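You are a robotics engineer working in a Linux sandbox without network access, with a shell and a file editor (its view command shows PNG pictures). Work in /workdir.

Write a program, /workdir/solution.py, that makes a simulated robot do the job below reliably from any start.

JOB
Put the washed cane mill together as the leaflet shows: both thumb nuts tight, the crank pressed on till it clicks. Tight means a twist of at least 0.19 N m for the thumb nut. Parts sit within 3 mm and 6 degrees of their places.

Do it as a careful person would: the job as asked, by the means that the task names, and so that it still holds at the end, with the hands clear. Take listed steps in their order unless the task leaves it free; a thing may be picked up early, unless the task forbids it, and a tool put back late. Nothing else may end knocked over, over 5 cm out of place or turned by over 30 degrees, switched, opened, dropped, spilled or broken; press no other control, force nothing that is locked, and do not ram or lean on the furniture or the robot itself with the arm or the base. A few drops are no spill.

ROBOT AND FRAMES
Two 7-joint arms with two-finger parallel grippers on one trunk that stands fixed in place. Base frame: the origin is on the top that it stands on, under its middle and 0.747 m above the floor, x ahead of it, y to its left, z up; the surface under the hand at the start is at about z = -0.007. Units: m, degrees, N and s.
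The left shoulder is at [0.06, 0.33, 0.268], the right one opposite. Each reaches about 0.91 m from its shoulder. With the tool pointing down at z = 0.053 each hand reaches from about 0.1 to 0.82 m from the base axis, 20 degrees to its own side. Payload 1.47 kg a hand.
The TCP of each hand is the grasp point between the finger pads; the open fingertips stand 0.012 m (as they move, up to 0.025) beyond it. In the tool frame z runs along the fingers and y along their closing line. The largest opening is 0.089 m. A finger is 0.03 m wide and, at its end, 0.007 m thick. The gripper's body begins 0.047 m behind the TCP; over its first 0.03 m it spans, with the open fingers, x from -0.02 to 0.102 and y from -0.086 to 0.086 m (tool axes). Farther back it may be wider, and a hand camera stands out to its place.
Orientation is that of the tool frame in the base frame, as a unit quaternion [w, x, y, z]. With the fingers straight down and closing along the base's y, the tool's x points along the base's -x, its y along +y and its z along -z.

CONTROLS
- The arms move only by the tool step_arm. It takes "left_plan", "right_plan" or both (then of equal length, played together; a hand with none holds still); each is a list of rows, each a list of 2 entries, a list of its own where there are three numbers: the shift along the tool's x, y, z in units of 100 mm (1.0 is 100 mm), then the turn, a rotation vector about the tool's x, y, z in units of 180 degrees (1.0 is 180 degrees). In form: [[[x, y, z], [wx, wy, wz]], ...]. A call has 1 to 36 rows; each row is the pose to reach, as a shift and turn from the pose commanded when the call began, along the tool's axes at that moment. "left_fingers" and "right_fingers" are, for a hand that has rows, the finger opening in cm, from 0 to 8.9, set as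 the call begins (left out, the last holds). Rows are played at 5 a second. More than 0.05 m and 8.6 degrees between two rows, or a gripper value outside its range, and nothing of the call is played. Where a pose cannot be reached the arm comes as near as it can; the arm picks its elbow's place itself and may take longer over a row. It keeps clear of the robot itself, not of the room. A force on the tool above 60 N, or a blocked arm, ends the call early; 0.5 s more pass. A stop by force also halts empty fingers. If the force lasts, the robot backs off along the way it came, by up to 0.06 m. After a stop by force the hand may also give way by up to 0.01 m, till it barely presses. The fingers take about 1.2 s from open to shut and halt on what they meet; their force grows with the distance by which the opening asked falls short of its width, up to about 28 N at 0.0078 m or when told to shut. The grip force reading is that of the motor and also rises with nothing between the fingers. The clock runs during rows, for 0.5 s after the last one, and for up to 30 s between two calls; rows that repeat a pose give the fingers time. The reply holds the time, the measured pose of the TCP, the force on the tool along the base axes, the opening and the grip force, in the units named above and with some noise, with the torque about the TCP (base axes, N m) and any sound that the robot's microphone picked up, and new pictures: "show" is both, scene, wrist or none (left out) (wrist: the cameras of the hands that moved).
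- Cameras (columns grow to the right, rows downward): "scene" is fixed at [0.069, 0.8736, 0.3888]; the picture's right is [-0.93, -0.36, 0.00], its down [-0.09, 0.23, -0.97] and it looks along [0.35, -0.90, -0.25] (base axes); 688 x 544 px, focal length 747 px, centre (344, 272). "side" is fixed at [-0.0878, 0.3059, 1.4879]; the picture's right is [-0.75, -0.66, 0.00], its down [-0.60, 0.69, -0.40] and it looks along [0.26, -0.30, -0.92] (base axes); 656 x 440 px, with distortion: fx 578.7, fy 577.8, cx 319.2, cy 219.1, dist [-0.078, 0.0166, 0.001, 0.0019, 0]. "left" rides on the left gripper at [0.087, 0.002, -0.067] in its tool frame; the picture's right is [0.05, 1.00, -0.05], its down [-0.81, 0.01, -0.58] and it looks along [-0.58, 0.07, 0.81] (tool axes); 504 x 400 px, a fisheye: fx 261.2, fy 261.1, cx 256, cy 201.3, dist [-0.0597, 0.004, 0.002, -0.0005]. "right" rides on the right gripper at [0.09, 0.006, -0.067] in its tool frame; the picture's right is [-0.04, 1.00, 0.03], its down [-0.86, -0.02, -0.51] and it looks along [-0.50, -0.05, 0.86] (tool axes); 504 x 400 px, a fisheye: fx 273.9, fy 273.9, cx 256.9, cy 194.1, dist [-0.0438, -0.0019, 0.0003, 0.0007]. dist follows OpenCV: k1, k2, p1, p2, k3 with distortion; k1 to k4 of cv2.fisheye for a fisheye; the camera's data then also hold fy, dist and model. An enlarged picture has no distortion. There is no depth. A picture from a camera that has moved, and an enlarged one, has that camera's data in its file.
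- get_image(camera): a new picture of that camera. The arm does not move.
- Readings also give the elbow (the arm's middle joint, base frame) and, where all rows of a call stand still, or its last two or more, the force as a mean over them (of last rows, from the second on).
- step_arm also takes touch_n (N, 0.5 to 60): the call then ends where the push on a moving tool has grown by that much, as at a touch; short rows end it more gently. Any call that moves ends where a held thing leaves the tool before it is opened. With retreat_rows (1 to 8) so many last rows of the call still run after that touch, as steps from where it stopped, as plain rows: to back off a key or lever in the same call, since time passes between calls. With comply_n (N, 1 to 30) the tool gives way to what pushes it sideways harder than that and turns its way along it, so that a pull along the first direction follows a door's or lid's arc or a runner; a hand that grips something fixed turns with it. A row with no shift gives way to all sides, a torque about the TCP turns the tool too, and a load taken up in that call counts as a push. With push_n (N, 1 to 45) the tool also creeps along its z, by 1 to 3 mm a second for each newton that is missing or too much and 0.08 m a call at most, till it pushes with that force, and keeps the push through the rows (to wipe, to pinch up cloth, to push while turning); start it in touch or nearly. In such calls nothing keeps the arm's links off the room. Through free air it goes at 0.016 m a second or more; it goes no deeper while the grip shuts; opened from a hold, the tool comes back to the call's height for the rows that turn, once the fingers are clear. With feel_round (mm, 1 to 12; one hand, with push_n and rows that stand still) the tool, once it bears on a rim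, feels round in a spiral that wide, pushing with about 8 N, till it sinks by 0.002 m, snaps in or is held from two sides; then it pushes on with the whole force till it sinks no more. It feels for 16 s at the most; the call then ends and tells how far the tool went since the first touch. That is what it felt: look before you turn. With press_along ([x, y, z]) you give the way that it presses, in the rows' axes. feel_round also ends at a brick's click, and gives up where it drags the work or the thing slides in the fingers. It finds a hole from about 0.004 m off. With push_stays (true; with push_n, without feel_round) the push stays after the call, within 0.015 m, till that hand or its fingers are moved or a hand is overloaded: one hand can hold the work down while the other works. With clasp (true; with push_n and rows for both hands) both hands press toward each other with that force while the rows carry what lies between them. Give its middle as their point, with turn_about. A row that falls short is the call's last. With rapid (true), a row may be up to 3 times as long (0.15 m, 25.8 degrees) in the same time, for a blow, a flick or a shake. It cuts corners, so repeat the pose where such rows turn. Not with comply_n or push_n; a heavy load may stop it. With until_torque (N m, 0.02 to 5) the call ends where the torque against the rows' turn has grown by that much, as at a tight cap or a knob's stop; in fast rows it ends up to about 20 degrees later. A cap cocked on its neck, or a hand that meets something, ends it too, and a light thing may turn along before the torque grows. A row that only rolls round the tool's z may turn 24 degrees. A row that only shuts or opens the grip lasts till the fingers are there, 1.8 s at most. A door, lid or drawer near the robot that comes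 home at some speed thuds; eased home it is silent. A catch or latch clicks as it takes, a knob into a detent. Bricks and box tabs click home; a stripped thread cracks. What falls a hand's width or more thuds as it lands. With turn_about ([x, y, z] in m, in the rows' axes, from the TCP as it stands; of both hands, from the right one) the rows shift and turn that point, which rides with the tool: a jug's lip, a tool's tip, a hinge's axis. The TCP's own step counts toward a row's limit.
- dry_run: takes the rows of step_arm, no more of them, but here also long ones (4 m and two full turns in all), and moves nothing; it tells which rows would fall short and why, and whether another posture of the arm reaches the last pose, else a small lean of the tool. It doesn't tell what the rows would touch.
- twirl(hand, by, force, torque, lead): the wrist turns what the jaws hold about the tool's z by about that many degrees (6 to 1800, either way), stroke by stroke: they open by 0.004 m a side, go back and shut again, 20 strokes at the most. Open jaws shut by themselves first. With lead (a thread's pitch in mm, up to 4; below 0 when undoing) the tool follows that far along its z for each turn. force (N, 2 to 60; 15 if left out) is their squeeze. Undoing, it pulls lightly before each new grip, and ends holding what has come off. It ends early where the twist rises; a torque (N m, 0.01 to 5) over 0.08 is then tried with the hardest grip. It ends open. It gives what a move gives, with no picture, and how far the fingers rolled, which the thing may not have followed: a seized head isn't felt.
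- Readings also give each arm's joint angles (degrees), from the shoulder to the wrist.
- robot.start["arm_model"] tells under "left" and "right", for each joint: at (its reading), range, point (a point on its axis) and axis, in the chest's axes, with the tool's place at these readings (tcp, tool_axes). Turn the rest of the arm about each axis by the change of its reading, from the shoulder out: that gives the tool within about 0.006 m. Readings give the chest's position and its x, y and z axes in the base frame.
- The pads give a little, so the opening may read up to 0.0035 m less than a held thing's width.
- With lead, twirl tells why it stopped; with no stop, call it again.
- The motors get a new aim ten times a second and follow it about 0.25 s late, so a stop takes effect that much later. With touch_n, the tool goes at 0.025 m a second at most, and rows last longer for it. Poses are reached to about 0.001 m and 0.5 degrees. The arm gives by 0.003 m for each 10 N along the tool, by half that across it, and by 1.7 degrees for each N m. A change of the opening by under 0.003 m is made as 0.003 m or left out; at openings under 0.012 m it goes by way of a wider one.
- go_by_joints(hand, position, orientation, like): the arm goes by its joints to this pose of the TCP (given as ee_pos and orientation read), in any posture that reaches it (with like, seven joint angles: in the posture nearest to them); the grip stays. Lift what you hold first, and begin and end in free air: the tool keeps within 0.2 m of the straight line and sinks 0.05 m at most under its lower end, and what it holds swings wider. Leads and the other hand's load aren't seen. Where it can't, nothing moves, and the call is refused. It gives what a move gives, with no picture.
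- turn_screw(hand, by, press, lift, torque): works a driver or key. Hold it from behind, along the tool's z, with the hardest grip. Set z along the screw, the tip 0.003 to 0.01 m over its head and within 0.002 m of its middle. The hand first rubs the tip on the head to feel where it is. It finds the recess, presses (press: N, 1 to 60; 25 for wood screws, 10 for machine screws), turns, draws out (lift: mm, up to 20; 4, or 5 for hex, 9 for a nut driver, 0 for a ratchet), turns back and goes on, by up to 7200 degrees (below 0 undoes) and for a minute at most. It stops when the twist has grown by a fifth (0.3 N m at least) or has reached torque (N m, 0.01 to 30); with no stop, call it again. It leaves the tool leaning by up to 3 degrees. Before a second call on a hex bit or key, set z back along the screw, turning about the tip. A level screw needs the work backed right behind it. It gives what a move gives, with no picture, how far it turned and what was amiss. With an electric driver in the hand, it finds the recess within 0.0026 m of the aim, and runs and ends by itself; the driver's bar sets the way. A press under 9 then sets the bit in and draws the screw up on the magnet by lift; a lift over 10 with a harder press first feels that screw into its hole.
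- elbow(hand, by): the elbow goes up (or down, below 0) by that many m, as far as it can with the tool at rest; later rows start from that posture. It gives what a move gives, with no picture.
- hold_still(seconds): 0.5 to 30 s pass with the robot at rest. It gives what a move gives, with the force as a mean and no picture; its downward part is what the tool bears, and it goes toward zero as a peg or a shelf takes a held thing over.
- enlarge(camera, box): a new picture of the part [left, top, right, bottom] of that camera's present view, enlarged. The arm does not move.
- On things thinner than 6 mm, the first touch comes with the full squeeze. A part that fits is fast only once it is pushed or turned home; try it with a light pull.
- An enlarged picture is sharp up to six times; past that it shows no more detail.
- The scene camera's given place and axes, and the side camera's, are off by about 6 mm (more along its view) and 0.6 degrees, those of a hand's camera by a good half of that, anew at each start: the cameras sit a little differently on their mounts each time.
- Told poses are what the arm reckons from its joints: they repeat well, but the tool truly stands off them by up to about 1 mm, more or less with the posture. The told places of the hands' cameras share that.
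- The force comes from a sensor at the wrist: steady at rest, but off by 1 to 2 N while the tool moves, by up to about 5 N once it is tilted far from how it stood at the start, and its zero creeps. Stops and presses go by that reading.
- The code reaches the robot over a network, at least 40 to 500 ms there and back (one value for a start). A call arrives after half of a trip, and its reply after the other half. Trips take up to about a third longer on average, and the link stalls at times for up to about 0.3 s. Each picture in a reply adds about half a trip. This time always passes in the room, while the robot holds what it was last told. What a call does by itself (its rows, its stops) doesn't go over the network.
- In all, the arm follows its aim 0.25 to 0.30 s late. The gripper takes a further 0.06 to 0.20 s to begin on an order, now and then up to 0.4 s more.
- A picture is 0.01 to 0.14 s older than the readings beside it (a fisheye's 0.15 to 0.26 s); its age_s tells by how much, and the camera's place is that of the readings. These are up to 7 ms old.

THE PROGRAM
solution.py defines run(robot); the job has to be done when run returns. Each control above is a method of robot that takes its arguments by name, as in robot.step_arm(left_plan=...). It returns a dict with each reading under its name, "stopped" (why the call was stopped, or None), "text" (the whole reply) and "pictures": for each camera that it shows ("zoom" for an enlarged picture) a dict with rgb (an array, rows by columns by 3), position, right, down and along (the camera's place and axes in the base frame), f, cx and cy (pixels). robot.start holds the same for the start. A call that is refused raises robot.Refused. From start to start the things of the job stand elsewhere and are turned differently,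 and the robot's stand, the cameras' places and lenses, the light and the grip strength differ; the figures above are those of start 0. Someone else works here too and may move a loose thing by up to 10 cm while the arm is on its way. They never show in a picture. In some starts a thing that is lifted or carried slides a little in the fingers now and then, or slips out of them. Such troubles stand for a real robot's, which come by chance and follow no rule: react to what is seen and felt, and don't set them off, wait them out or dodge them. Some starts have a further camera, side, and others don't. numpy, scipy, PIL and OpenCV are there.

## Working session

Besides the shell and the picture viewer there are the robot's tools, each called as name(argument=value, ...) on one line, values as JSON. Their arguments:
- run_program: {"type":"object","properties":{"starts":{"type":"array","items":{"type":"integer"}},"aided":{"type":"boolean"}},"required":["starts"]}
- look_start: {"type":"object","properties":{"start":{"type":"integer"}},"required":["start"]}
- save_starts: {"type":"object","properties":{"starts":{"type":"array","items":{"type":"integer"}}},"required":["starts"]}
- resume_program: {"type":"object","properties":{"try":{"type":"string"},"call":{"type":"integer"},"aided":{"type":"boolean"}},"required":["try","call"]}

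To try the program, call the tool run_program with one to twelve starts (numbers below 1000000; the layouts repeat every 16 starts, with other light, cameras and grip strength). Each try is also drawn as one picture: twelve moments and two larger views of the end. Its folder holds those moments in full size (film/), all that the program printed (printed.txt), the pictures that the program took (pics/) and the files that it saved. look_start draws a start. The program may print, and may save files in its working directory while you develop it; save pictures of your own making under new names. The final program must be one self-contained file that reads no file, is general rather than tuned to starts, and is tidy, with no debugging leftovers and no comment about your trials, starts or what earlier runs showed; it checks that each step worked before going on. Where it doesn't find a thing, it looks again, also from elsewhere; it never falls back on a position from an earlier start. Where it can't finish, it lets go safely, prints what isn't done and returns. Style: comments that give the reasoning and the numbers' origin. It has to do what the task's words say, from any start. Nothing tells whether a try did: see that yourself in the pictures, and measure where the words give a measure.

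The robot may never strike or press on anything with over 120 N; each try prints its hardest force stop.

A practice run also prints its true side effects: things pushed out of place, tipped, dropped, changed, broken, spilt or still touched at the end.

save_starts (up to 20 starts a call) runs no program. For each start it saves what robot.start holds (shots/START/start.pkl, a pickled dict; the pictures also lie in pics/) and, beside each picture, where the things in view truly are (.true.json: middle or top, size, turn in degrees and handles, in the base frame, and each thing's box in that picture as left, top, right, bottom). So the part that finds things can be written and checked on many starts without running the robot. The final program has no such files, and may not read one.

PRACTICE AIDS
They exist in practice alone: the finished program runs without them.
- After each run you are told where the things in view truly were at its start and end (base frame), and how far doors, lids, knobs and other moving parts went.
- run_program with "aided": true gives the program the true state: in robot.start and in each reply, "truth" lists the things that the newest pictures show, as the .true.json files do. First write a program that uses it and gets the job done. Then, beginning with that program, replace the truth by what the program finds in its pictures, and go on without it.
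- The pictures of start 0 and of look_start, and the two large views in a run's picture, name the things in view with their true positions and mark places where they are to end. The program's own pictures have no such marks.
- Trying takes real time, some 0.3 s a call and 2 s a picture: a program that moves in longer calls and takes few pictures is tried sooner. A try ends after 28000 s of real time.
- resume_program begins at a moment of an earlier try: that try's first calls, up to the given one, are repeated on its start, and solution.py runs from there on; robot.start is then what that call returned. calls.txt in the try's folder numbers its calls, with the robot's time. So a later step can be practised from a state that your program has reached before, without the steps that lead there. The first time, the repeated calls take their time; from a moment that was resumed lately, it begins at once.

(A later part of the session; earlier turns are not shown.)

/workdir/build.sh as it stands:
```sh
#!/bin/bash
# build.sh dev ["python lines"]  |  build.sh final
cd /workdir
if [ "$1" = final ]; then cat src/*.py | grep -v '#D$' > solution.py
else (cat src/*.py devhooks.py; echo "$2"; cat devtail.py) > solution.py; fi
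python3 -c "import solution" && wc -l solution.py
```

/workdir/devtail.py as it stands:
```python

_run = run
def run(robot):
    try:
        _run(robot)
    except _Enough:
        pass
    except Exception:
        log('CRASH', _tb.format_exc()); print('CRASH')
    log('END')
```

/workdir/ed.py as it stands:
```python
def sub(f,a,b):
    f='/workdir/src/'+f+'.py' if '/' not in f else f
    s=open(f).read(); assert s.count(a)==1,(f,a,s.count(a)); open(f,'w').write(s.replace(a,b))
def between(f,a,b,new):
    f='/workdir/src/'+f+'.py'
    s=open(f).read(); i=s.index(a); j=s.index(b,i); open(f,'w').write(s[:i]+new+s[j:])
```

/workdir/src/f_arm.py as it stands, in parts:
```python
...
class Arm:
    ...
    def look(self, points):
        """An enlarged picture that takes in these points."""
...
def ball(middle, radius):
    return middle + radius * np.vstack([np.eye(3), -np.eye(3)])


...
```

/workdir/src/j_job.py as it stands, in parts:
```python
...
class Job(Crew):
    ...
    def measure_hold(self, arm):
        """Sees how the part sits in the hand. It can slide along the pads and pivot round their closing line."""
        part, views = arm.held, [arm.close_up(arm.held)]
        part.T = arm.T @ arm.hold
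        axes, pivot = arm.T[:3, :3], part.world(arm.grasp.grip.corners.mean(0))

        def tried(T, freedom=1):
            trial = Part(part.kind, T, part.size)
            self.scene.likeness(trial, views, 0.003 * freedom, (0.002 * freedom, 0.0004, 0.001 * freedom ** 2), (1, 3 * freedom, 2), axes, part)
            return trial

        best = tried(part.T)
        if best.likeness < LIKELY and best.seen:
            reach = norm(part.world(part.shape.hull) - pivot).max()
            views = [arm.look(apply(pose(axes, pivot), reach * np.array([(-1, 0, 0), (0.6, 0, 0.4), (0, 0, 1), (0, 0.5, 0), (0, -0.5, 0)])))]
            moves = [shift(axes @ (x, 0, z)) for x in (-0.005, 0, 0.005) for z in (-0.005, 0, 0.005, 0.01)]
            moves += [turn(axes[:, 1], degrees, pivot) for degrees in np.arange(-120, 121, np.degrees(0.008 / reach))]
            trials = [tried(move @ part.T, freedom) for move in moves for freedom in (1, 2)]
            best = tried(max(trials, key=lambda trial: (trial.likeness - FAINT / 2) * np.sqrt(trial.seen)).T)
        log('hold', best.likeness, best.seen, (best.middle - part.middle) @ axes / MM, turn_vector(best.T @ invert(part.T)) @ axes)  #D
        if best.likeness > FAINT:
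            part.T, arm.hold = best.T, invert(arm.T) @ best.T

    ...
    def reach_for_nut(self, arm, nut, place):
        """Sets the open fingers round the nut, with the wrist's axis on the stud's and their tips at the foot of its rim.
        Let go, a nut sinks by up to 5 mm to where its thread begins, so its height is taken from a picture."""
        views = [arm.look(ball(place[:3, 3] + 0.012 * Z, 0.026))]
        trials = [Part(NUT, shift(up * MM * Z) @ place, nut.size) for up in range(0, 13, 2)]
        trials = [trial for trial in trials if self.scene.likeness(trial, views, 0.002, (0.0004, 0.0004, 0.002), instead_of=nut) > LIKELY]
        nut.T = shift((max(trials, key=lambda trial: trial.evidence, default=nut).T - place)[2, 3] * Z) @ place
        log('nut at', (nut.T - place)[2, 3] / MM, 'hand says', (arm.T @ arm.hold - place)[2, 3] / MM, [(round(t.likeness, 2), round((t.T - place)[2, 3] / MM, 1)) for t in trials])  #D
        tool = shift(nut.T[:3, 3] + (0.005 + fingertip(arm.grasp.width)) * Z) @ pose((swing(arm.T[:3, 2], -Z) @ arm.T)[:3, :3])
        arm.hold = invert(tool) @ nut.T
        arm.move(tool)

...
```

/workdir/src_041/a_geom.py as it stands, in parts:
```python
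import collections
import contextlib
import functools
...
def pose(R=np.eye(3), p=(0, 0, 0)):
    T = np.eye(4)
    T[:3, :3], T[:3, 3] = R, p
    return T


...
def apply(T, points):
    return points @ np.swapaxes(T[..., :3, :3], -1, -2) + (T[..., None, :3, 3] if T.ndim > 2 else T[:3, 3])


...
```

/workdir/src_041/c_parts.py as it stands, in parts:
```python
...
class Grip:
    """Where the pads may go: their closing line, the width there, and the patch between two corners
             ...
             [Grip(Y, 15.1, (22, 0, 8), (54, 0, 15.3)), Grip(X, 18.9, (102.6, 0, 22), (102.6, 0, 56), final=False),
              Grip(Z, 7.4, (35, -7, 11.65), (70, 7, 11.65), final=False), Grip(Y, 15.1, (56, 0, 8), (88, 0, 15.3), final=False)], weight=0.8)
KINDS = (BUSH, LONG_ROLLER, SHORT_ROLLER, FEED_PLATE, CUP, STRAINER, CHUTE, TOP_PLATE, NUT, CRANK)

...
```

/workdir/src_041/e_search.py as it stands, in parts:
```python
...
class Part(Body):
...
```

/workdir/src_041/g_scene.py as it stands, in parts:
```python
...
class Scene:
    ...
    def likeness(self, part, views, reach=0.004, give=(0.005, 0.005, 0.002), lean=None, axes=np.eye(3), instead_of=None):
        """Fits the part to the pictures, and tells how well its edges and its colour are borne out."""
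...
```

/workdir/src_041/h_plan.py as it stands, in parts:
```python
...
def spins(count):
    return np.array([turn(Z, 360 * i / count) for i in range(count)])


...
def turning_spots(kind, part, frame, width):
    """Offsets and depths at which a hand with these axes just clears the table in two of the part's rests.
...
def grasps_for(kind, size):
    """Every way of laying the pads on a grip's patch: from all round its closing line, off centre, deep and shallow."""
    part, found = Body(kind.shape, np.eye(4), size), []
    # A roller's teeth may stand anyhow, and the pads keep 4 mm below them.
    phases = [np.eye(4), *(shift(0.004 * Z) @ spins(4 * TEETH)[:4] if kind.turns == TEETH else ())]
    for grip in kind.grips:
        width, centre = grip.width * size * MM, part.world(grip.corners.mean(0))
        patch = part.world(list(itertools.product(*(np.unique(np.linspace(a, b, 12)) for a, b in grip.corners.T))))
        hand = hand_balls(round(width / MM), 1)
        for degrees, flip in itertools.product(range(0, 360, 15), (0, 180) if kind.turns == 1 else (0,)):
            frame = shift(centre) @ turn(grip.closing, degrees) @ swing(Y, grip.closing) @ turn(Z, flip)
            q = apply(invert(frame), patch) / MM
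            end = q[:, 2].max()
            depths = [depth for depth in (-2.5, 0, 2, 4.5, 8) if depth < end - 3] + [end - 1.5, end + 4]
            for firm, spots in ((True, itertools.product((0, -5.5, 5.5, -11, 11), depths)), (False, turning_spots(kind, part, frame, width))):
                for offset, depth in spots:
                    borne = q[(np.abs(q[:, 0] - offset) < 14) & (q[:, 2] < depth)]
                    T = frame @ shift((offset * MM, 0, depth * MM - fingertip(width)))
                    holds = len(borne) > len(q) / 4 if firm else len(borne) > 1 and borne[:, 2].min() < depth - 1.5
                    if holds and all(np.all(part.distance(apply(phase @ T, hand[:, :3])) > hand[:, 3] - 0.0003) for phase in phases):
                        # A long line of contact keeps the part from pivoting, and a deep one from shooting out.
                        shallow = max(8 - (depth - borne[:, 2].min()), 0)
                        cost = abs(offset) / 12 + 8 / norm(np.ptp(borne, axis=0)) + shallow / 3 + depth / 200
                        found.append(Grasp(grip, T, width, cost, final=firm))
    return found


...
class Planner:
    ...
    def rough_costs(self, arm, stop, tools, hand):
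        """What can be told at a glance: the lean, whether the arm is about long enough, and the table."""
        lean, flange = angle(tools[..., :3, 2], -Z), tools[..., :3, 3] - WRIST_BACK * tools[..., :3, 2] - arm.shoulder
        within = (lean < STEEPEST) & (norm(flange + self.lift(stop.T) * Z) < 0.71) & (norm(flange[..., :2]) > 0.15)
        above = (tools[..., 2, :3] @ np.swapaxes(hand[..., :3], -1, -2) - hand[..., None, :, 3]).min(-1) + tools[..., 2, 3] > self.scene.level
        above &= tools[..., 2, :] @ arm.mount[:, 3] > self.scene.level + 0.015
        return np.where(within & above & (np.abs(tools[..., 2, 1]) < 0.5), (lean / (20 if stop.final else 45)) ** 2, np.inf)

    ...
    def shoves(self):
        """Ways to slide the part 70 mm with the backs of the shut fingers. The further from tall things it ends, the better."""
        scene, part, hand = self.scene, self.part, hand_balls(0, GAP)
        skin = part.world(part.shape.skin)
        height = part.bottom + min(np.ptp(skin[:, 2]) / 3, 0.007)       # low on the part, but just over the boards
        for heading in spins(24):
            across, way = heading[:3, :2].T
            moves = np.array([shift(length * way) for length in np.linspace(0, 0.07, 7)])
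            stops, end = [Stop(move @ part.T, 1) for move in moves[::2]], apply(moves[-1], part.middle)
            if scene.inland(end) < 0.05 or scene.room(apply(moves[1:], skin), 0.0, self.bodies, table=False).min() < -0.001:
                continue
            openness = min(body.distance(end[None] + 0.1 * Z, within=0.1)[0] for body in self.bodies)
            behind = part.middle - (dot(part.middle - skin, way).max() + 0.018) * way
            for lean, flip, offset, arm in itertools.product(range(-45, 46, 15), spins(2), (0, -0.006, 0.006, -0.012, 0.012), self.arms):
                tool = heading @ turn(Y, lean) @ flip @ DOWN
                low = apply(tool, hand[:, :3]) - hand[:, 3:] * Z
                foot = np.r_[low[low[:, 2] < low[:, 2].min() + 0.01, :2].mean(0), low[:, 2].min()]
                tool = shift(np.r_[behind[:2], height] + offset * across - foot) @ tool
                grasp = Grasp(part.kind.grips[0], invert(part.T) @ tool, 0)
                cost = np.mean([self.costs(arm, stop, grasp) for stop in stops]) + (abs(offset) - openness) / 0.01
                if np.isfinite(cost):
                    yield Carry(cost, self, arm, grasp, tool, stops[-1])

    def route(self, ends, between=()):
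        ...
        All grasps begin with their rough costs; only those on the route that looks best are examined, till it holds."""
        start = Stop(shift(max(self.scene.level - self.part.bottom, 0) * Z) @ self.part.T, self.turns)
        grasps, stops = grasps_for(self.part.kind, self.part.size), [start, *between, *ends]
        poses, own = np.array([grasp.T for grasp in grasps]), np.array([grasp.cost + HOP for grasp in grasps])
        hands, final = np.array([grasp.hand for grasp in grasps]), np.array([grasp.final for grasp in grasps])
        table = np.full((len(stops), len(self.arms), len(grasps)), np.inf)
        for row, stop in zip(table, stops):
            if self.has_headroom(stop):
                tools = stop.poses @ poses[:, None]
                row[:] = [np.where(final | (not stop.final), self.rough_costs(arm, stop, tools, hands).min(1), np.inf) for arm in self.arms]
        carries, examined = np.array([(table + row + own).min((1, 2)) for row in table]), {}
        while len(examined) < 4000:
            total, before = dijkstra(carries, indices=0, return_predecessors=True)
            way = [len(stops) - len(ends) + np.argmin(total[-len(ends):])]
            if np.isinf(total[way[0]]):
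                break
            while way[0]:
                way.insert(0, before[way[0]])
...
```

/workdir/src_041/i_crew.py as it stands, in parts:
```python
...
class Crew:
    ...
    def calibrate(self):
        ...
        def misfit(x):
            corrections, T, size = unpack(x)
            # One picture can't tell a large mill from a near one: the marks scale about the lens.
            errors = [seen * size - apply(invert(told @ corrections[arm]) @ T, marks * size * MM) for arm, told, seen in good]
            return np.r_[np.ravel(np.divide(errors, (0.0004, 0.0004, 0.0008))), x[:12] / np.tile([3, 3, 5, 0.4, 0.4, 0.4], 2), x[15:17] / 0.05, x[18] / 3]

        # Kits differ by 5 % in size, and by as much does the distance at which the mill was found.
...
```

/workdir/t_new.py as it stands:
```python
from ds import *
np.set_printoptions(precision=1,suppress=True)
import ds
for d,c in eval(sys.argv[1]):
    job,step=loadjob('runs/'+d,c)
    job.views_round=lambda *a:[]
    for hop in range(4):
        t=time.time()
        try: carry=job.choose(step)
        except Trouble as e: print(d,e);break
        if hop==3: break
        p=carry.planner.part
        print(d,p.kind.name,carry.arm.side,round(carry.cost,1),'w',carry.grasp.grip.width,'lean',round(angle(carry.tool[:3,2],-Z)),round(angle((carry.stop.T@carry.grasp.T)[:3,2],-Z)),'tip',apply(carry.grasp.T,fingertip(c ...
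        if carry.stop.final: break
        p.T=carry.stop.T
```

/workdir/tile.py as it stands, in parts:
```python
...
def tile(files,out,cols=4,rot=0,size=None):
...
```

```bash
cd /workdir; export OPENBLAS_NUM_THREADS=1; python3 - <<'EOF'
from ed import *
sub('c_parts','final=False), Grip(Y, 15.1, (56, 0, 8), (88, 0, 15.3), final=False)], weight=0.8)','final=False), Grip(Y, 15.1, (56, 0, 8), (88, 0, 15.3), final=False)],\n             weight=0.8)')
sub('h_plan','''            for firm, spots in ((True, itertools.product((0, -5.5, 5.5, -11, 11), depths)), (False, turning_spots(kind, part, frame, width))):
''','''            firm_spots = itertools.product((0, -5.5, 5.5, -11, 11), depths)
            for firm, spots in ((True, firm_spots), (False, turning_spots(kind, part, frame, width))):
''')
sub('h_plan','''        above = (tools[..., 2, :3] @ np.swapaxes(hand[..., :3], -1, -2) - hand[..., None, :, 3]).min(-1) + tools[..., 2, 3] > self.scene.level
        above &= tools[..., 2, :] @ arm.mount[:, 3] > self.scene.level + 0.015
''','''        lowest = (tools[..., 2, :3] @ np.swapaxes(hand[..., :3], -1, -2) - hand[..., None, :, 3]).min(-1) + tools[..., 2, 3]
        above = (lowest > self.scene.level) & (tools[..., 2, :] @ arm.mount[:, 3] > self.scene.level + 0.015)
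''')
sub('h_plan','''            for lean, flip, offset, arm in itertools.product(range(-45, 46, 15), spins(2), (0, -0.006, 0.006, -0.012, 0.012), self.arms):
''','''            offsets = (0, -0.006, 0.006, -0.012, 0.012)
            for lean, flip, offset, arm in itertools.product(range(-45, 46, 15), spins(2), offsets, self.arms):
''')
sub('h_plan','''                tools = stop.poses @ poses[:, None]
                row[:] = [np.where(final | (not stop.final), self.rough_costs''','''                tools, allowed = stop.poses @ poses[:, None], final | (not stop.final)
                row[:] = [np.where(allowed, self.rough_costs''')
sub('i_crew','''            return np.r_[np.ravel(np.divide(errors, (0.0004, 0.0004, 0.0008))), x[:12] / np.tile([3, 3, 5, 0.4, 0.4, 0.4], 2), x[15:17] / 0.05, x[18] / 3]
''','''            # What is known beforehand: the cameras' tolerances (mm and degrees), a level table, sizes within some percent.
            priors = np.r_[x[:12] / np.tile([3, 3, 5, 0.4, 0.4, 0.4], 2), x[15:17] / 0.05, x[18] / 3]
            return np.r_[np.ravel(np.divide(errors, (0.0004, 0.0004, 0.0008))), priors]
''')
sub('j_job','''            trial = Part(part.kind, T, part.size)
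            self.scene.likeness(trial, views, 0.003 * freedom, (0.002 * freedom, 0.0004, 0.001 * freedom ** 2), (1, 3 * freedom, 2), axes, part)
''','''            trial, give = Part(part.kind, T, part.size), (0.002 * freedom, 0.0004, 0.001 * freedom ** 2)
            self.scene.likeness(trial, views, 0.003 * freedom, give, (1, 3 * freedom, 2), axes, part)
''')
sub('j_job','''            views = [arm.look(apply(pose(axes, pivot), reach * np.array([(-1, 0, 0), (0.6, 0, 0.4), (0, 0, 1), (0, 0.5, 0), (0, -0.5, 0)])))]
''','''            sweep = reach * np.array([(-1, 0, 0), (0.6, 0, 0.4), (0, 0, 1), (0, 0.5, 0), (0, -0.5, 0)])
            views = [arm.look(apply(pose(axes, pivot), sweep))]
''')
sub('j_job','''        views = [arm.look(ball(place[:3, 3] + 0.012 * Z, 0.026))]
''','''        views, give = [arm.look(ball(place[:3, 3] + 0.012 * Z, 0.026))], (0.0004, 0.0004, 0.002)
''')
sub('j_job','views, 0.002, (0.0004, 0.0004, 0.002), instead_of=nut)','views, 0.002, give, instead_of=nut)')
sub('a_geom','import collections\n','''"""Puts the cane mill together in the leaflet's order.

The hands' cameras find the mill and its parts by fitting their drawings to the edges in enlarged pictures.
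For each step, a planner picks the arm and the grasp; a part that lies the wrong way up is turned over on the table first.
The part is measured again in the fingers, lowered into its place by touch, and looked at there. The nuts are turned
till the wrist feels them tight, and the crank is pressed till its catch is heard. After any setback the hands are
cleared, what has gone missing is looked for, and the step is planned anew.
"""

import collections
''')
EOF
./build.sh dev >/dev/null; timeout 300 python3 t_new.py "[('041_start51',724),('041_start46',575)]" 2>&1 | tail -4 | cut -c1-200; ./build.sh final
```

```text
041_start51 crank left 14.9 w 18.9 lean 30 60 tip [102.2  -1.7  37.9] x [ 0.  -0.5  0.9] [463.3  76.7  -3.2] 5
041_start51 crank left 6.0 w 15.1 lean 10 15 tip [38.4  0.   9.7] x [1.  0.  0.3] final 1
041_start46 bush right 7.9 w 26.5 lean 0 0 tip [ 5.5  0.  13.1] x [-1.  0. -0.] final 1
2179 solution.py
```

```bash
cd /workdir; grep -c "log(" solution.py; md5sum solution.py; cp solution.py final_v1.py
```

```text
0
f92b851a9793e11dacef59af0860b2ce  solution.py
```

run_program(starts=[208,209,210,211,212,213,215,217,219,220,221,223])

```text
start 208: the program ran to its end; ended at 1773 s after 828 calls; force stops 0; side effects: none; picture: runs/043_start208/film.png
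truly, at the start (base frame, m): short-axle roller middle [0.48, -0.138, 0.051], turned -14.0 degrees; long-axle roller middle [0.346, 0.36, 0.063], turned -150.0 degrees; short-axle roller middle [0.139, -0.002, 0.051], turned -66.0 degrees; flanged bush middle [0.22, -0.025, 0.003], turned -8.0 degrees; flanged bush middle [0.244, -0.084, 0.003], turned -116.0 degrees; flanged bush middle [0.543, -0.065, 0.003], turned 47.0 degrees; flanged bush middle [0.424, -0.05, 0.003], turned -96.0 degrees; flanged bush middle [0.48, 0.319, 0.003], turned 169.0 degrees; flanged bush middle [0.585, 0.104, 0.003], turned 61.0 degrees; mill top plate middle [0.201, -0.431, 0.014], turned -91.0 degrees; feed plate middle [0.333, -0.521, 0.035], turned -94.0 degrees; juice chute middle [0.408, -0.668, 0.002], turned -176.0 degrees; tasting cup middle [0.444, -0.415, 0.008], turned -5.0 degrees; juice strainer middle [0.276, -0.66, 0.002], turned -48.0 degrees; thumb nut middle [0.351, -0.389, 0.006], turned -127.0 degrees; thumb nut middle [0.429, -0.552, 0.001], turned -20.0 degrees
truly, at the end (base frame, m): short-axle roller middle [0.34, -0.083, 0.092], turned -3.0 degrees; long-axle roller middle [0.331, -0.139, 0.104], turned 151.0 degrees; short-axle roller middle [0.322, -0.194, 0.092], turned -157.0 degrees; flanged bush middle [0.331, -0.139, 0.137], turned -35.0 degrees; flanged bush middle [0.339, -0.083, 0.137], turned 125.0 degrees; flanged bush middle [0.34, -0.083, 0.04], turned 26.0 degrees; flanged bush middle [0.321, -0.194, 0.137], turned -81.0 degrees; flanged bush middle [0.321, -0.193, 0.04], turned 56.0 degrees; flanged bush middle [0.331, -0.139, 0.04], turned 52.0 degrees; mill top plate middle [0.33, -0.139, 0.133], turned 81.0 degrees; feed plate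 middle [0.29, -0.104, 0.064], turned 81.0 degrees; juice chute middle [0.253, -0.185, 0.038], turned -99.0 degrees; tasting cup middle [0.217, -0.178, 0.012], turned 177.0 degrees; juice strainer middle [0.217, -0.179, 0.027], turned 118.0 degrees; thumb nut middle [0.348, -0.03, 0.147], turned -5.0 degrees; thumb nut middle [0.313, -0.246, 0.147], turned 46.0 degrees
Setback: the bush isn't where it was seen
Setback: the chute lies otherwise than it seemed

start 209: the program ran to its end; ended at 1754 s after 784 calls; force stops 0; side effects: none; picture: runs/043_start209/film.png
truly, at the start (base frame, m): short-axle roller middle [0.089, 0.13, 0.053], turned 12.0 degrees; long-axle roller middle [0.219, 0.014, 0.075], turned -109.0 degrees; short-axle roller middle [0.289, 0.553, 0.053], turned -75.0 degrees; flanged bush middle [0.191, 0.316, 0.006], turned 132.0 degrees; flanged bush middle [0.547, 0.375, 0.006], turned 175.0 degrees; flanged bush middle [0.42, 0.178, 0.006], turned -106.0 degrees; flanged bush middle [0.239, 0.308, 0.006], turned -1.0 degrees; flanged bush middle [0.547, 0.487, 0.006], turned -101.0 degrees; flanged bush middle [0.513, 0.005, 0.006], turned -169.0 degrees; mill top plate middle [0.236, -0.216, 0.017], turned -100.0 degrees; feed plate middle [0.368, -0.256, 0.037], turned -91.0 degrees; juice chute middle [0.319, -0.145, 0.011], turned -81.0 degrees; tasting cup middle [0.105, -0.15, 0.012], turned -45.0 degrees; juice strainer middle [0.434, -0.3, 0.01], turned 173.0 degrees; thumb nut middle [0.229, 0.18, 0.004], turned 131.0 degrees; thumb nut middle [0.3, -0.39, 0.004], turned 163.0 degrees
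truly, at the end (base frame, m): short-axle roller middle [0.334, 0.032, 0.092], turned 25.0 degrees; long-axle roller middle [0.339, 0.085, 0.104], turned -75.0 degrees; short-axle roller middle [0.345, 0.139, 0.092], turned -155.0 degrees; flanged bush middle [0.334, 0.032, 0.136], turned 112.0 degrees; flanged bush middle [0.339, 0.086, 0.042], turned 140.0 degrees; flanged bush middle [0.339, 0.086, 0.136], turned -68.0 degrees; flanged bush middle [0.344, 0.139, 0.136], turned -36.0 degrees; flanged bush middle [0.334, 0.032, 0.042], turned 152.0 degrees; flanged bush middle [0.345, 0.139, 0.042], turned -141.0 degrees; mill top plate middle [0.339, 0.086, 0.132], turned -96.0 degrees; feed plate middle [0.298, 0.116, 0.065], turned 84.0 degrees; juice chute middle [0.268, 0.035, 0.04], turned -96.0 degrees; tasting cup middle [0.233, 0.039, 0.016], turned 17.0 degrees; juice strainer middle [0.233, 0.04, 0.03], turned -93.0 degrees; thumb nut middle [0.35, 0.19, 0.145], turned -49.0 degrees; thumb nut middle [0.329, -0.019, 0.145], turned 84.0 degrees
Setback: the chute lies otherwise than it seemed

start 210: the program ran to its end; ended at 2581 s after 1512 calls; force stops 0; side effects: none; picture: runs/043_start210/film.png
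truly, at the start (base frame, m): short-axle roller middle [0.458, 0.131, 0.054], turned 17.0 degrees; long-axle roller middle [0.145, 0.492, 0.066], turned 164.0 degrees; short-axle roller middle [0.409, 0.64, 0.025], turned -177.0 degrees; flanged bush middle [0.53, 0.291, 0.007], turned 176.0 degrees; flanged bush middle [0.571, 0.348, 0.007], turned 29.0 degrees; flanged bush middle [0.321, 0.394, 0.013], turned -143.0 degrees; flanged bush middle [0.452, 0.28, 0.007], turned 107.0 degrees; flanged bush middle [0.493, 0.345, 0.007], turned 115.0 degrees; flanged bush middle [0.195, 0.17, 0.007], turned -81.0 degrees; mill top plate middle [0.273, -0.123, 0.018], turned -85.0 degrees; feed plate middle [0.377, -0.21, 0.038], turned -76.0 degrees; juice chute middle [0.184, -0.107, 0.006], turned 123.0 degrees; tasting cup middle [0.459, -0.39, 0.013], turned 72.0 degrees; juice strainer middle [0.347, -0.366, 0.006], turned -2.0 degrees; thumb nut middle [0.384, 0.044, 0.006], turned 165.0 degrees; thumb nut middle [0.431, 0.205, 0.005], turned 84.0 degrees
truly, at the end (base frame, m): short-axle roller middle [0.341, 0.215, 0.094], turned 19.0 degrees; long-axle roller middle [0.338, 0.161, 0.106], turned 91.0 degrees; short-axle roller middle [0.335, 0.107, 0.094], turned -161.0 degrees; flanged bush middle [0.34, 0.215, 0.043], turned -127.0 degrees; flanged bush middle [0.338, 0.161, 0.043], turned 26.0 degrees; flanged bush middle [0.341, 0.215, 0.139], turned -163.0 degrees; flanged bush middle [0.337, 0.161, 0.139], turned 103.0 degrees; flanged bush middle [0.334, 0.106, 0.043], turned 52.0 degrees; flanged bush middle [0.334, 0.106, 0.139], turned -73.0 degrees; mill top plate middle [0.337, 0.161, 0.135], turned -93.0 degrees; feed plate middle [0.295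, 0.19, 0.067], turned 87.0 degrees; juice chute middle [0.267, 0.108, 0.041], turned -93.0 degrees; tasting cup middle [0.231, 0.11, 0.016], turned -95.0 degrees; juice strainer middle [0.23, 0.11, 0.031], turned 69.0 degrees; thumb nut middle [0.384, 0.044, 0.006], turned 165.0 degrees; thumb nut middle [0.343, 0.268, 0.148], turned -25.0 degrees
Setback: the thumb nut isn't where it was seen
Setback: the thumb nut isn't where it was seen
Setback: the thumb nut isn't where it was seen
Setback: the thumb nut isn't where it was seen
Setback: the thumb nut isn't where it was seen
Setback: the fingers can't get at the thumb nut
Setback: the fingers can't get at the thumb nut
Setback: the thumb nut can't be got at
Setback: the fingers can't get at the thumb nut
Setback: the fingers can't get at the thumb nut
Setback: the thumb nut can't be got at
Setback: the thumb nut isn't where it was seen
Setback: the thumb nut isn't where it was seen
Setback: the fingers can't get at the thumb nut
Setback: the fingers can't get at the thumb nut
Not done: thumb nut tight on its stud (right)
Not done: crank clicked onto the long axle

start 211: the program ran to its end; ended at 2238 s after 1031 calls; force stops 0; side effects: none; picture: runs/043_start211/film.png
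truly, at the start (base frame, m): short-axle roller middle [0.547, 0.215, 0.052], turned -10.0 degrees; long-axle roller middle [0.239, 0.037, 0.067], turned 90.0 degrees; short-axle roller middle [0.447, 0.437, 0.052], turned -29.0 degrees; flanged bush middle [0.164, 0.49, 0.005], turned -30.0 degrees; flanged bush middle [0.525, 0.328, 0.005], turned -123.0 degrees; flanged bush middle [0.266, 0.11, 0.005], turned 33.0 degrees; flanged bush middle [0.359, 0.564, 0.005], turned 12.0 degrees; flanged bush middle [0.24, 0.221, 0.005], turned -148.0 degrees; flanged bush middle [0.169, 0.411, 0.005], turned 164.0 degrees; mill top plate middle [0.286, -0.186, 0.016], turned -85.0 degrees; feed plate middle [0.421, -0.27, 0.036], turned -92.0 degrees; juice chute middle [0.451, 0.037, 0.005], turned -139.0 degrees; tasting cup middle [0.531, 0.111, 0.011], turned 140.0 degrees; juice strainer middle [0.356, -0.295, 0.01], turned -104.0 degrees; thumb nut middle [0.108, -0.148, 0.003], turned 172.0 degrees; thumb nut middle [0.484, -0.146, 0.003], turned -8.0 degrees
truly, at the end (base frame, m): short-axle roller middle [0.343, 0.151, 0.091], turned -34.0 degrees; long-axle roller middle [0.34, 0.097, 0.103], turned 120.0 degrees; short-axle roller middle [0.338, 0.044, 0.091], turned -138.0 degrees; flanged bush middle [0.343, 0.151, 0.135], turned -110.0 degrees; flanged bush middle [0.339, 0.098, 0.041], turned -137.0 degrees; flanged bush middle [0.34, 0.097, 0.135], turned 152.0 degrees; flanged bush middle [0.343, 0.151, 0.041], turned 39.0 degrees; flanged bush middle [0.338, 0.044, 0.041], turned 134.0 degrees; flanged bush middle [0.338, 0.044, 0.135], turned 115.0 degrees; mill top plate middle [0.34, 0.097, 0.132], turned -92.0 degrees; feed plate middle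 [0.297, 0.127, 0.064], turned 88.0 degrees; juice chute middle [0.271, 0.044, 0.039], turned -92.0 degrees; tasting cup middle [0.236, 0.045, 0.014], turned 20.0 degrees; juice strainer middle [0.237, 0.045, 0.029], turned 59.0 degrees; thumb nut middle [0.336, -0.008, 0.145], turned 24.0 degrees; thumb nut middle [0.344, 0.203, 0.145], turned -2.0 degrees
Setback: the short-axle roller slipped out of the fingers
Setback: the feed plate slipped out of the fingers
Setback: the feed plate isn't where it was seen
Setback: the top plate slipped out of the fingers

start 212: the program ran to its end; ended at 2121 s after 1003 calls; force stops 0; side effects: none; picture: runs/043_start212/film.png
truly, at the start (base frame, m): short-axle roller middle [0.301, 0.263, 0.049], turned -180.0 degrees; long-axle roller middle [0.181, 0.257, 0.061], turned 127.0 degrees; short-axle roller middle [0.532, 0.645, 0.049], turned -122.0 degrees; flanged bush middle [0.627, 0.253, 0.001], turned 54.0 degrees; flanged bush middle [0.546, 0.292, 0.001], turned 71.0 degrees; flanged bush middle [0.48, 0.201, 0.001], turned 176.0 degrees; flanged bush middle [0.247, 0.52, 0.001], turned -90.0 degrees; flanged bush middle [0.3, 0.653, 0.001], turned -4.0 degrees; flanged bush middle [0.343, 0.452, 0.007], turned -30.0 degrees; mill top plate middle [0.208, -0.101, 0.013], turned -89.0 degrees; feed plate middle [0.376, -0.193, 0.033], turned -99.0 degrees; juice chute middle [0.44, 0.068, 0.001], turned -168.0 degrees; tasting cup middle [0.292, -0.109, 0.013], turned 96.0 degrees; juice strainer middle [0.228, -0.354, 0.001], turned 160.0 degrees; thumb nut middle [0.469, 0.127, -0.001], turned 80.0 degrees; thumb nut middle [0.373, -0.373, -0.001], turned 176.0 degrees
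truly, at the end (base frame, m): short-axle roller middle [0.345, 0.124, 0.089], turned 144.0 degrees; long-axle roller middle [0.359, 0.177, 0.102], turned 148.0 degrees; short-axle roller middle [0.373, 0.23, 0.089], turned 169.0 degrees; flanged bush middle [0.359, 0.178, 0.038], turned 41.0 degrees; flanged bush middle [0.373, 0.23, 0.038], turned 133.0 degrees; flanged bush middle [0.344, 0.124, 0.038], turned 118.0 degrees; flanged bush middle [0.344, 0.124, 0.134], turned -164.0 degrees; flanged bush middle [0.373, 0.23, 0.134], turned -82.0 degrees; flanged bush middle [0.358, 0.177, 0.134], turned -75.0 degrees; mill top plate middle [0.358, 0.178, 0.13], turned -105.0 degrees; feed plate middle [0.322, 0.216, 0.062], turned 75.0 degrees; juice chute middle [0.278, 0.139, 0.036], turned -105.0 degrees; tasting cup middle [0.243, 0.149, 0.011], turned -124.0 degrees; juice strainer middle [0.243, 0.149, 0.026], turned -3.0 degrees; thumb nut middle [0.331, 0.073, 0.144], turned -72.0 degrees; thumb nut middle [0.386, 0.282, 0.144], turned -137.0 degrees
Setback: the fingers can't get at the thumb nut
Setback: the fingers can't get at the thumb nut
Setback: the thumb nut can't be got at

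start 213: the program ran to its end; ended at 1984 s after 880 calls; force stops 0; side effects: none; picture: runs/043_start213/film.png
truly, at the start (base frame, m): short-axle roller middle [0.487, -0.039, 0.049], turned 24.0 degrees; long-axle roller middle [0.111, 0.202, 0.062], turned 25.0 degrees; short-axle roller middle [0.461, 0.068, 0.049], turned 90.0 degrees; flanged bush middle [0.578, 0.008, 0.0], turned 73.0 degrees; flanged bush middle [0.35, 0.18, 0.006], turned -63.0 degrees; flanged bush middle [0.508, 0.291, 0.004], turned 73.0 degrees; flanged bush middle [0.535, 0.365, 0.0], turned -76.0 degrees; flanged bush middle [0.448, 0.368, 0.0], turned -162.0 degrees; flanged bush middle [0.185, 0.008, 0.0], turned 96.0 degrees; mill top plate middle [0.242, -0.338, 0.012], turned -96.0 degrees; feed plate middle [0.361, -0.427, 0.033], turned -100.0 degrees; juice chute middle [0.363, -0.611, 0.0], turned 154.0 degrees; tasting cup middle [0.108, -0.114, 0.006], turned 51.0 degrees; juice strainer middle [0.2, -0.536, 0.0], turned -62.0 degrees; thumb nut middle [0.046, -0.184, -0.002], turned 147.0 degrees; thumb nut middle [0.322, -0.379, 0.004], turned 153.0 degrees
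truly, at the end (base frame, m): short-axle roller middle [0.348, -0.004, 0.091], turned 50.0 degrees; long-axle roller middle [0.339, -0.06, 0.104], turned 46.0 degrees; short-axle roller middle [0.328, -0.115, 0.091], turned 76.0 degrees; flanged bush middle [0.348, -0.004, 0.038], turned 108.0 degrees; flanged bush middle [0.329, -0.115, 0.038], turned -134.0 degrees; flanged bush middle [0.329, -0.115, 0.137], turned -141.0 degrees; flanged bush middle [0.339, -0.06, 0.038], turned -71.0 degrees; flanged bush middle [0.348, -0.004, 0.137], turned 98.0 degrees; flanged bush middle [0.339, -0.06, 0.137], turned 99.0 degrees; mill top plate middle [0.339, -0.06, 0.133], turned -100.0 degrees; feed plate middle [0.298, -0.024, 0.063], turned 80.0 degrees; juice chute middle [0.26, -0.106, 0.036], turned -100.0 degrees; tasting cup middle [0.223, -0.099, 0.01], turned -45.0 degrees; juice strainer middle [0.223, -0.1, 0.026], turned 107.0 degrees; thumb nut middle [0.32, -0.169, 0.147], turned -51.0 degrees; thumb nut middle [0.357, 0.05, 0.147], turned 61.0 degrees
Setback: the crank can't be put there as it is held

start 215: the program ran to its end; ended at 2139 s after 883 calls; force stops 0; side effects: none; picture: runs/043_start215/film.png
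truly, at the start (base frame, m): short-axle roller middle [0.427, 0.397, 0.054], turned 168.0 degrees; long-axle roller middle [0.196, 0.067, 0.065], turned 28.0 degrees; short-axle roller middle [0.081, 0.449, 0.054], turned 19.0 degrees; flanged bush middle [0.107, 0.202, 0.008], turned -47.0 degrees; flanged bush middle [0.483, 0.215, 0.008], turned -132.0 degrees; flanged bush middle [0.353, 0.094, 0.008], turned -144.0 degrees; flanged bush middle [0.5, 0.12, 0.008], turned 164.0 degrees; flanged bush middle [0.207, 0.14, 0.008], turned 4.0 degrees; flanged bush middle [0.289, 0.235, 0.013], turned 102.0 degrees; mill top plate middle [0.193, -0.287, 0.019], turned -99.0 degrees; feed plate middle [0.311, -0.358, 0.038], turned -97.0 degrees; juice chute middle [0.268, -0.31, 0.013], turned 69.0 degrees; tasting cup middle [0.315, -0.23, 0.019], turned 161.0 degrees; juice strainer middle [0.379, -0.38, 0.01], turned -150.0 degrees; thumb nut middle [0.174, -0.126, 0.006], turned 65.0 degrees; thumb nut middle [0.117, 0.021, 0.006], turned -19.0 degrees
truly, at the end (base frame, m): short-axle roller middle [0.288, 0.054, 0.093], turned 105.0 degrees; long-axle roller middle [0.283, 0.001, 0.104], turned 49.0 degrees; short-axle roller middle [0.276, -0.051, 0.093], turned -126.0 degrees; flanged bush middle [0.276, -0.051, 0.136], turned -36.0 degrees; flanged bush middle [0.282, 0.001, 0.043], turned -138.0 degrees; flanged bush middle [0.288, 0.054, 0.136], turned -163.0 degrees; flanged bush middle [0.288, 0.054, 0.043], turned 143.0 degrees; flanged bush middle [0.283, 0.001, 0.136], turned 39.0 degrees; flanged bush middle [0.276, -0.051, 0.043], turned 145.0 degrees; mill top plate middle [0.282, 0.002, 0.132], turned -96.0 degrees; feed plate middle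 [0.243, 0.032, 0.066], turned 84.0 degrees; juice chute middle [0.211, -0.046, 0.041], turned -96.0 degrees; tasting cup middle [0.177, -0.042, 0.017], turned -98.0 degrees; juice strainer middle [0.177, -0.042, 0.031], turned 35.0 degrees; thumb nut middle [0.271, -0.102, 0.145], turned 137.0 degrees; thumb nut middle [0.294, 0.105, 0.145], turned 85.0 degrees
Setback: the cup slipped out of the fingers

start 217: the program ran to its end; ended at 2470 s after 1273 calls; force stops 0; side effects: none; picture: runs/043_start217/film.png
truly, at the start (base frame, m): short-axle roller middle [0.28, 0.46, 0.033], turned 83.0 degrees; long-axle roller middle [0.514, 0.17, 0.068], turned 180.0 degrees; short-axle roller middle [0.295, 0.278, 0.056], turned -93.0 degrees; flanged bush middle [0.203, 0.192, 0.009], turned 8.0 degrees; flanged bush middle [0.115, 0.448, 0.009], turned -73.0 degrees; flanged bush middle [0.218, 0.129, 0.009], turned -96.0 degrees; flanged bush middle [0.231, 0.538, 0.009], turned 170.0 degrees; flanged bush middle [0.366, 0.614, 0.009], turned 173.0 degrees; flanged bush middle [0.194, 0.259, 0.009], turned -7.0 degrees; mill top plate middle [0.251, -0.187, 0.02], turned -93.0 degrees; feed plate middle [0.39, -0.238, 0.04], turned -77.0 degrees; juice chute middle [0.451, -0.252, 0.011], turned -45.0 degrees; tasting cup middle [0.342, -0.426, 0.015], turned 84.0 degrees; juice strainer middle [0.341, -0.138, 0.014], turned 45.0 degrees; thumb nut middle [0.467, -0.392, 0.007], turned -70.0 degrees; thumb nut middle [0.423, 0.001, 0.007], turned -143.0 degrees
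truly, at the end (base frame, m): short-axle roller middle [0.329, 0.062, 0.096], turned 63.0 degrees; long-axle roller middle [0.331, 0.116, 0.108], turned 178.0 degrees; short-axle roller middle [0.332, 0.17, 0.096], turned -91.0 degrees; flanged bush middle [0.329, 0.062, 0.045], turned 66.0 degrees; flanged bush middle [0.332, 0.17, 0.14], turned -150.0 degrees; flanged bush middle [0.331, 0.117, 0.045], turned -67.0 degrees; flanged bush middle [0.332, 0.17, 0.045], turned -158.0 degrees; flanged bush middle [0.328, 0.063, 0.14], turned 29.0 degrees; flanged bush middle [0.331, 0.116, 0.14], turned -74.0 degrees; mill top plate middle [0.33, 0.116, 0.136], turned -91.0 degrees; feed plate middle [0.288, 0.144, 0.069], turned 89.0 degrees; juice chute middle [0.263, 0.061, 0.043], turned -91.0 degrees; tasting cup middle [0.227, 0.062, 0.019], turned -112.0 degrees; juice strainer middle [0.227, 0.063, 0.033], turned -179.0 degrees; thumb nut middle [0.328, 0.01, 0.15], turned -111.0 degrees; thumb nut middle [0.334, 0.223, 0.15], turned 114.0 degrees
Setback: the bush slipped out of the fingers
Setback: the chute slipped out of the fingers
Setback: the chute looks different from near by
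Setback: the chute won't go in
Setback: stopped in row 2 (right hand): the force on the tool changed by as much as was asked; the commanded pose now lies on the row's line, as far along as the tool got
Setback: stopped in row 2 (right hand): the force on the tool changed by as much as was asked; the commanded pose now lies on the row's line, as far along as the tool got
Setback: stopped in row 2 (right hand): the force on the tool changed by as much as was asked; the commanded pose now lies on the row's line, as far along as the tool got
Setback: stopped in row 2 (right hand): the force on the tool changed by as much as was asked; the commanded pose now lies on the row's line, as far along as the tool got
Setback: stopped in row 2 (right hand): the force on the tool changed by as much as was asked; the commanded pose now lies on the row's line, as far along as the tool got
Setback: stopped in row 2 (right hand): the force on the tool changed by as much as was asked; the commanded pose now lies on the row's line, as far along as the tool got
Setback: the chute slipped out of the fingers
Setback: the chute lies otherwise than it seemed
Setback: the bush isn't where it was seen

start 219: the program ran to its end; ended at 2027 s after 965 calls; force stops 0; side effects: none; picture: runs/043_start219/film.png
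truly, at the start (base frame, m): short-axle roller middle [0.529, -0.226, 0.058], turned 112.0 degrees; long-axle roller middle [0.366, 0.244, 0.071], turned -142.0 degrees; short-axle roller middle [0.496, 0.133, 0.028], turned -90.0 degrees; flanged bush middle [0.099, 0.076, 0.01], turned -19.0 degrees; flanged bush middle [0.119, -0.238, 0.01], turned 124.0 degrees; flanged bush middle [0.447, -0.088, 0.01], turned -24.0 degrees; flanged bush middle [0.461, 0.031, 0.01], turned -155.0 degrees; flanged bush middle [0.1, 0.003, 0.01], turned 113.0 degrees; flanged bush middle [0.224, -0.042, 0.015], turned -26.0 degrees; mill top plate middle [0.227, -0.506, 0.021], turned -95.0 degrees; feed plate middle [0.357, -0.592, 0.042], turned -94.0 degrees; juice chute middle [0.395, -0.759, 0.009], turned 22.0 degrees; tasting cup middle [0.063, -0.516, 0.015], turned 145.0 degrees; juice strainer middle [0.289, -0.573, 0.015], turned -9.0 degrees; thumb nut middle [0.371, -0.188, 0.008], turned 158.0 degrees; thumb nut middle [0.438, -0.331, 0.008], turned 165.0 degrees
truly, at the end (base frame, m): short-axle roller middle [0.315, -0.16, 0.1], turned 141.0 degrees; long-axle roller middle [0.311, -0.218, 0.112], turned 172.0 degrees; short-axle roller middle [0.308, -0.273, 0.1], turned 116.0 degrees; flanged bush middle [0.311, -0.218, 0.146], turned -40.0 degrees; flanged bush middle [0.307, -0.273, 0.146], turned 110.0 degrees; flanged bush middle [0.315, -0.161, 0.047], turned 18.0 degrees; flanged bush middle [0.311, -0.218, 0.047], turned 157.0 degrees; flanged bush middle [0.315, -0.161, 0.146], turned 108.0 degrees; flanged bush middle [0.308, -0.273, 0.047], turned -30.0 degrees; mill top plate middle [0.311, -0.217, 0.142], turned 86.0 degrees; feed plate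 middle [0.268, -0.186, 0.072], turned 86.0 degrees; juice chute middle [0.238, -0.271, 0.045], turned -94.0 degrees; tasting cup middle [0.201, -0.268, 0.019], turned -51.0 degrees; juice strainer middle [0.201, -0.268, 0.035], turned 125.0 degrees; thumb nut middle [0.304, -0.328, 0.156], turned 19.0 degrees; thumb nut middle [0.319, -0.107, 0.156], turned 68.0 degrees
Setback: the strainer can't be put there as it is held
Setback: the thumb nut isn't where it was seen

start 220: the program ran to its end; ended at 2292 s after 1106 calls; force stops 0; side effects: none; picture: runs/043_start220/film.png
truly, at the start (base frame, m): short-axle roller middle [0.277, 0.262, 0.032], turned -98.0 degrees; long-axle roller middle [0.195, 0.05, 0.068], turned 108.0 degrees; short-axle roller middle [0.539, 0.294, 0.056], turned -80.0 degrees; flanged bush middle [0.327, 0.2, 0.014], turned -4.0 degrees; flanged bush middle [0.422, 0.46, 0.009], turned 41.0 degrees; flanged bush middle [0.16, -0.114, 0.009], turned -158.0 degrees; flanged bush middle [0.224, 0.437, 0.009], turned -54.0 degrees; flanged bush middle [0.293, 0.147, 0.009], turned 36.0 degrees; flanged bush middle [0.517, 0.035, 0.009], turned -44.0 degrees; mill top plate middle [0.262, -0.306, 0.02], turned -91.0 degrees; feed plate middle [0.382, -0.356, 0.04], turned -88.0 degrees; juice chute middle [0.458, -0.298, 0.01], turned -51.0 degrees; tasting cup middle [0.144, -0.216, 0.014], turned 97.0 degrees; juice strainer middle [0.423, -0.535, 0.008], turned -65.0 degrees; thumb nut middle [0.391, -0.259, 0.012], turned 142.0 degrees; thumb nut middle [0.496, -0.182, 0.007], turned 53.0 degrees
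truly, at the end (base frame, m): short-axle roller middle [0.33, -0.058, 0.097], turned -44.0 degrees; long-axle roller middle [0.332, -0.004, 0.109], turned 132.0 degrees; short-axle roller middle [0.332, 0.052, 0.097], turned -121.0 degrees; flanged bush middle [0.33, -0.058, 0.045], turned -66.0 degrees; flanged bush middle [0.332, 0.052, 0.045], turned 114.0 degrees; flanged bush middle [0.33, -0.058, 0.142], turned -62.0 degrees; flanged bush middle [0.332, -0.004, 0.142], turned -134.0 degrees; flanged bush middle [0.332, 0.052, 0.142], turned -24.0 degrees; flanged bush middle [0.332, -0.003, 0.045], turned -46.0 degrees; mill top plate middle [0.331, -0.003, 0.138], turned -91.0 degrees; feed plate middle [0.287, 0.025, 0.069], turned 89.0 degrees; juice chute middle [0.262, -0.059, 0.043], turned -91.0 degrees; tasting cup middle [0.227, -0.059, 0.018], turned -162.0 degrees; juice strainer middle [0.226, -0.058, 0.033], turned 24.0 degrees; thumb nut middle [0.329, -0.111, 0.151], turned -19.0 degrees; thumb nut middle [0.333, 0.106, 0.151], turned -31.0 degrees
Setback: the short-axle roller slipped out of the fingers
Setback: the feed plate looks different from near by
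Setback: the chute lies otherwise than it seemed
Setback: the bush slipped out of the fingers
Setback: the crank slipped out of the fingers
Setback: the crank slipped out of the fingers

start 221: the program ran to its end; ended at 2540 s after 1254 calls; force stops 0; side effects: none; picture: runs/043_start221/film.png
truly, at the start (base frame, m): short-axle roller middle [0.624, 0.317, 0.053], turned 160.0 degrees; long-axle roller middle [0.164, 0.494, 0.064], turned 104.0 degrees; short-axle roller middle [0.361, 0.594, 0.053], turned 118.0 degrees; flanged bush middle [0.097, 0.164, 0.007], turned 55.0 degrees; flanged bush middle [0.269, 0.267, 0.009], turned 136.0 degrees; flanged bush middle [0.469, 0.157, 0.007], turned 52.0 degrees; flanged bush middle [0.329, 0.336, 0.012], turned -93.0 degrees; flanged bush middle [0.57, 0.513, 0.007], turned -10.0 degrees; flanged bush middle [0.242, 0.199, 0.007], turned 130.0 degrees; mill top plate middle [0.259, -0.222, 0.018], turned -115.0 degrees; feed plate middle [0.433, -0.26, 0.037], turned -105.0 degrees; juice chute middle [0.169, -0.181, 0.006], turned -171.0 degrees; tasting cup middle [0.444, -0.419, 0.012], turned -90.0 degrees; juice strainer middle [0.323, -0.364, 0.009], turned -165.0 degrees; thumb nut middle [0.229, -0.004, 0.005], turned -33.0 degrees; thumb nut middle [0.352, -0.074, 0.007], turned 20.0 degrees
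truly, at the end (base frame, m): short-axle roller middle [0.373, 0.143, 0.092], turned 132.0 degrees; long-axle roller middle [0.367, 0.091, 0.103], turned 21.0 degrees; short-axle roller middle [0.361, 0.038, 0.092], turned 30.0 degrees; flanged bush middle [0.373, 0.144, 0.135], turned 106.0 degrees; flanged bush middle [0.36, 0.039, 0.135], turned 104.0 degrees; flanged bush middle [0.373, 0.144, 0.042], turned 61.0 degrees; flanged bush middle [0.361, 0.038, 0.042], turned -160.0 degrees; flanged bush middle [0.367, 0.091, 0.042], turned -47.0 degrees; flanged bush middle [0.367, 0.091, 0.135], turned 115.0 degrees; mill top plate middle [0.366, 0.091, 0.131], turned 83.0 degrees; feed plate middle [0.327, 0.123, 0.065], turned 83.0 degrees; juice chute middle [0.295, 0.044, 0.04], turned -97.0 degrees; tasting cup middle [0.261, 0.048, 0.016], turned 72.0 degrees; juice strainer middle [0.261, 0.048, 0.03], turned 58.0 degrees; thumb nut middle [0.379, 0.194, 0.144], turned 28.0 degrees; thumb nut middle [0.355, -0.012, 0.144], turned 30.0 degrees
Setback: the feed plate slipped out of the fingers
Setback: the cup slipped out of the fingers
Setback: the fingers can't get at the thumb nut
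Setback: the fingers can't get at the thumb nut
Setback: the thumb nut can't be got at
Setback: the thumb nut slipped out of the fingers

start 223: the program ran to its end; ended at 2475 s after 1307 calls; force stops 0; side effects: none; picture: runs/043_start223/film.png
truly, at the start (base frame, m): short-axle roller middle [0.306, 0.056, 0.057], turned -76.0 degrees; long-axle roller middle [0.091, -0.085, 0.063], turned -136.0 degrees; short-axle roller middle [0.389, -0.145, 0.051], turned -74.0 degrees; flanged bush middle [0.347, 0.279, 0.003], turned -114.0 degrees; flanged bush middle [0.192, -0.152, 0.003], turned 37.0 degrees; flanged bush middle [0.232, -0.093, 0.003], turned -76.0 degrees; flanged bush middle [0.086, 0.066, 0.003], turned 59.0 degrees; flanged bush middle [0.086, 0.0, 0.003], turned -5.0 degrees; flanged bush middle [0.507, -0.166, 0.003], turned 175.0 degrees; mill top plate middle [0.25, -0.494, 0.015], turned -103.0 degrees; feed plate middle [0.387, -0.555, 0.035], turned -83.0 degrees; juice chute middle [0.38, -0.636, 0.013], turned 12.0 degrees; tasting cup middle [0.411, -0.245, 0.009], turned -127.0 degrees; juice strainer middle [0.469, -0.351, 0.002], turned -154.0 degrees; thumb nut middle [0.313, -0.489, 0.007], turned 82.0 degrees; thumb nut middle [0.223, -0.713, 0.001], turned -71.0 degrees
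truly, at the end (base frame, m): short-axle roller middle [0.325, -0.262, 0.092], turned -109.0 degrees; long-axle roller middle [0.325, -0.207, 0.104], turned 171.0 degrees; short-axle roller middle [0.326, -0.151, 0.092], turned -83.0 degrees; flanged bush middle [0.326, -0.151, 0.04], turned -124.0 degrees; flanged bush middle [0.324, -0.262, 0.138], turned 43.0 degrees; flanged bush middle [0.324, -0.262, 0.04], turned -65.0 degrees; flanged bush middle [0.325, -0.207, 0.138], turned 21.0 degrees; flanged bush middle [0.326, -0.151, 0.138], turned 22.0 degrees; flanged bush middle [0.325, -0.206, 0.04], turned 147.0 degrees; mill top plate middle [0.324, -0.206, 0.134], turned 89.0 degrees; feed plate middle [0.28, -0.179, 0.064], turned 89.0 degrees; juice chute middle [0.255, -0.264, 0.038], turned -91.0 degrees; tasting cup middle [0.219, -0.263, 0.013], turned -112.0 degrees; juice strainer middle [0.218, -0.264, 0.028], turned -126.0 degrees; thumb nut middle [0.323, -0.316, 0.147], turned -138.0 degrees; thumb nut middle [0.326, -0.097, 0.147], turned -1.0 degrees
Setback: the cup slipped out of the fingers
Setback: the chute won't go in
Setback: the bush slipped out of the fingers
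Setback: the thumb nut slipped out of the fingers
Setback: the thumb nut can't be put there as it is held
Setback: the thumb nut slipped out of the fingers
Setback: the thumb nut slipped out of the fingers
```

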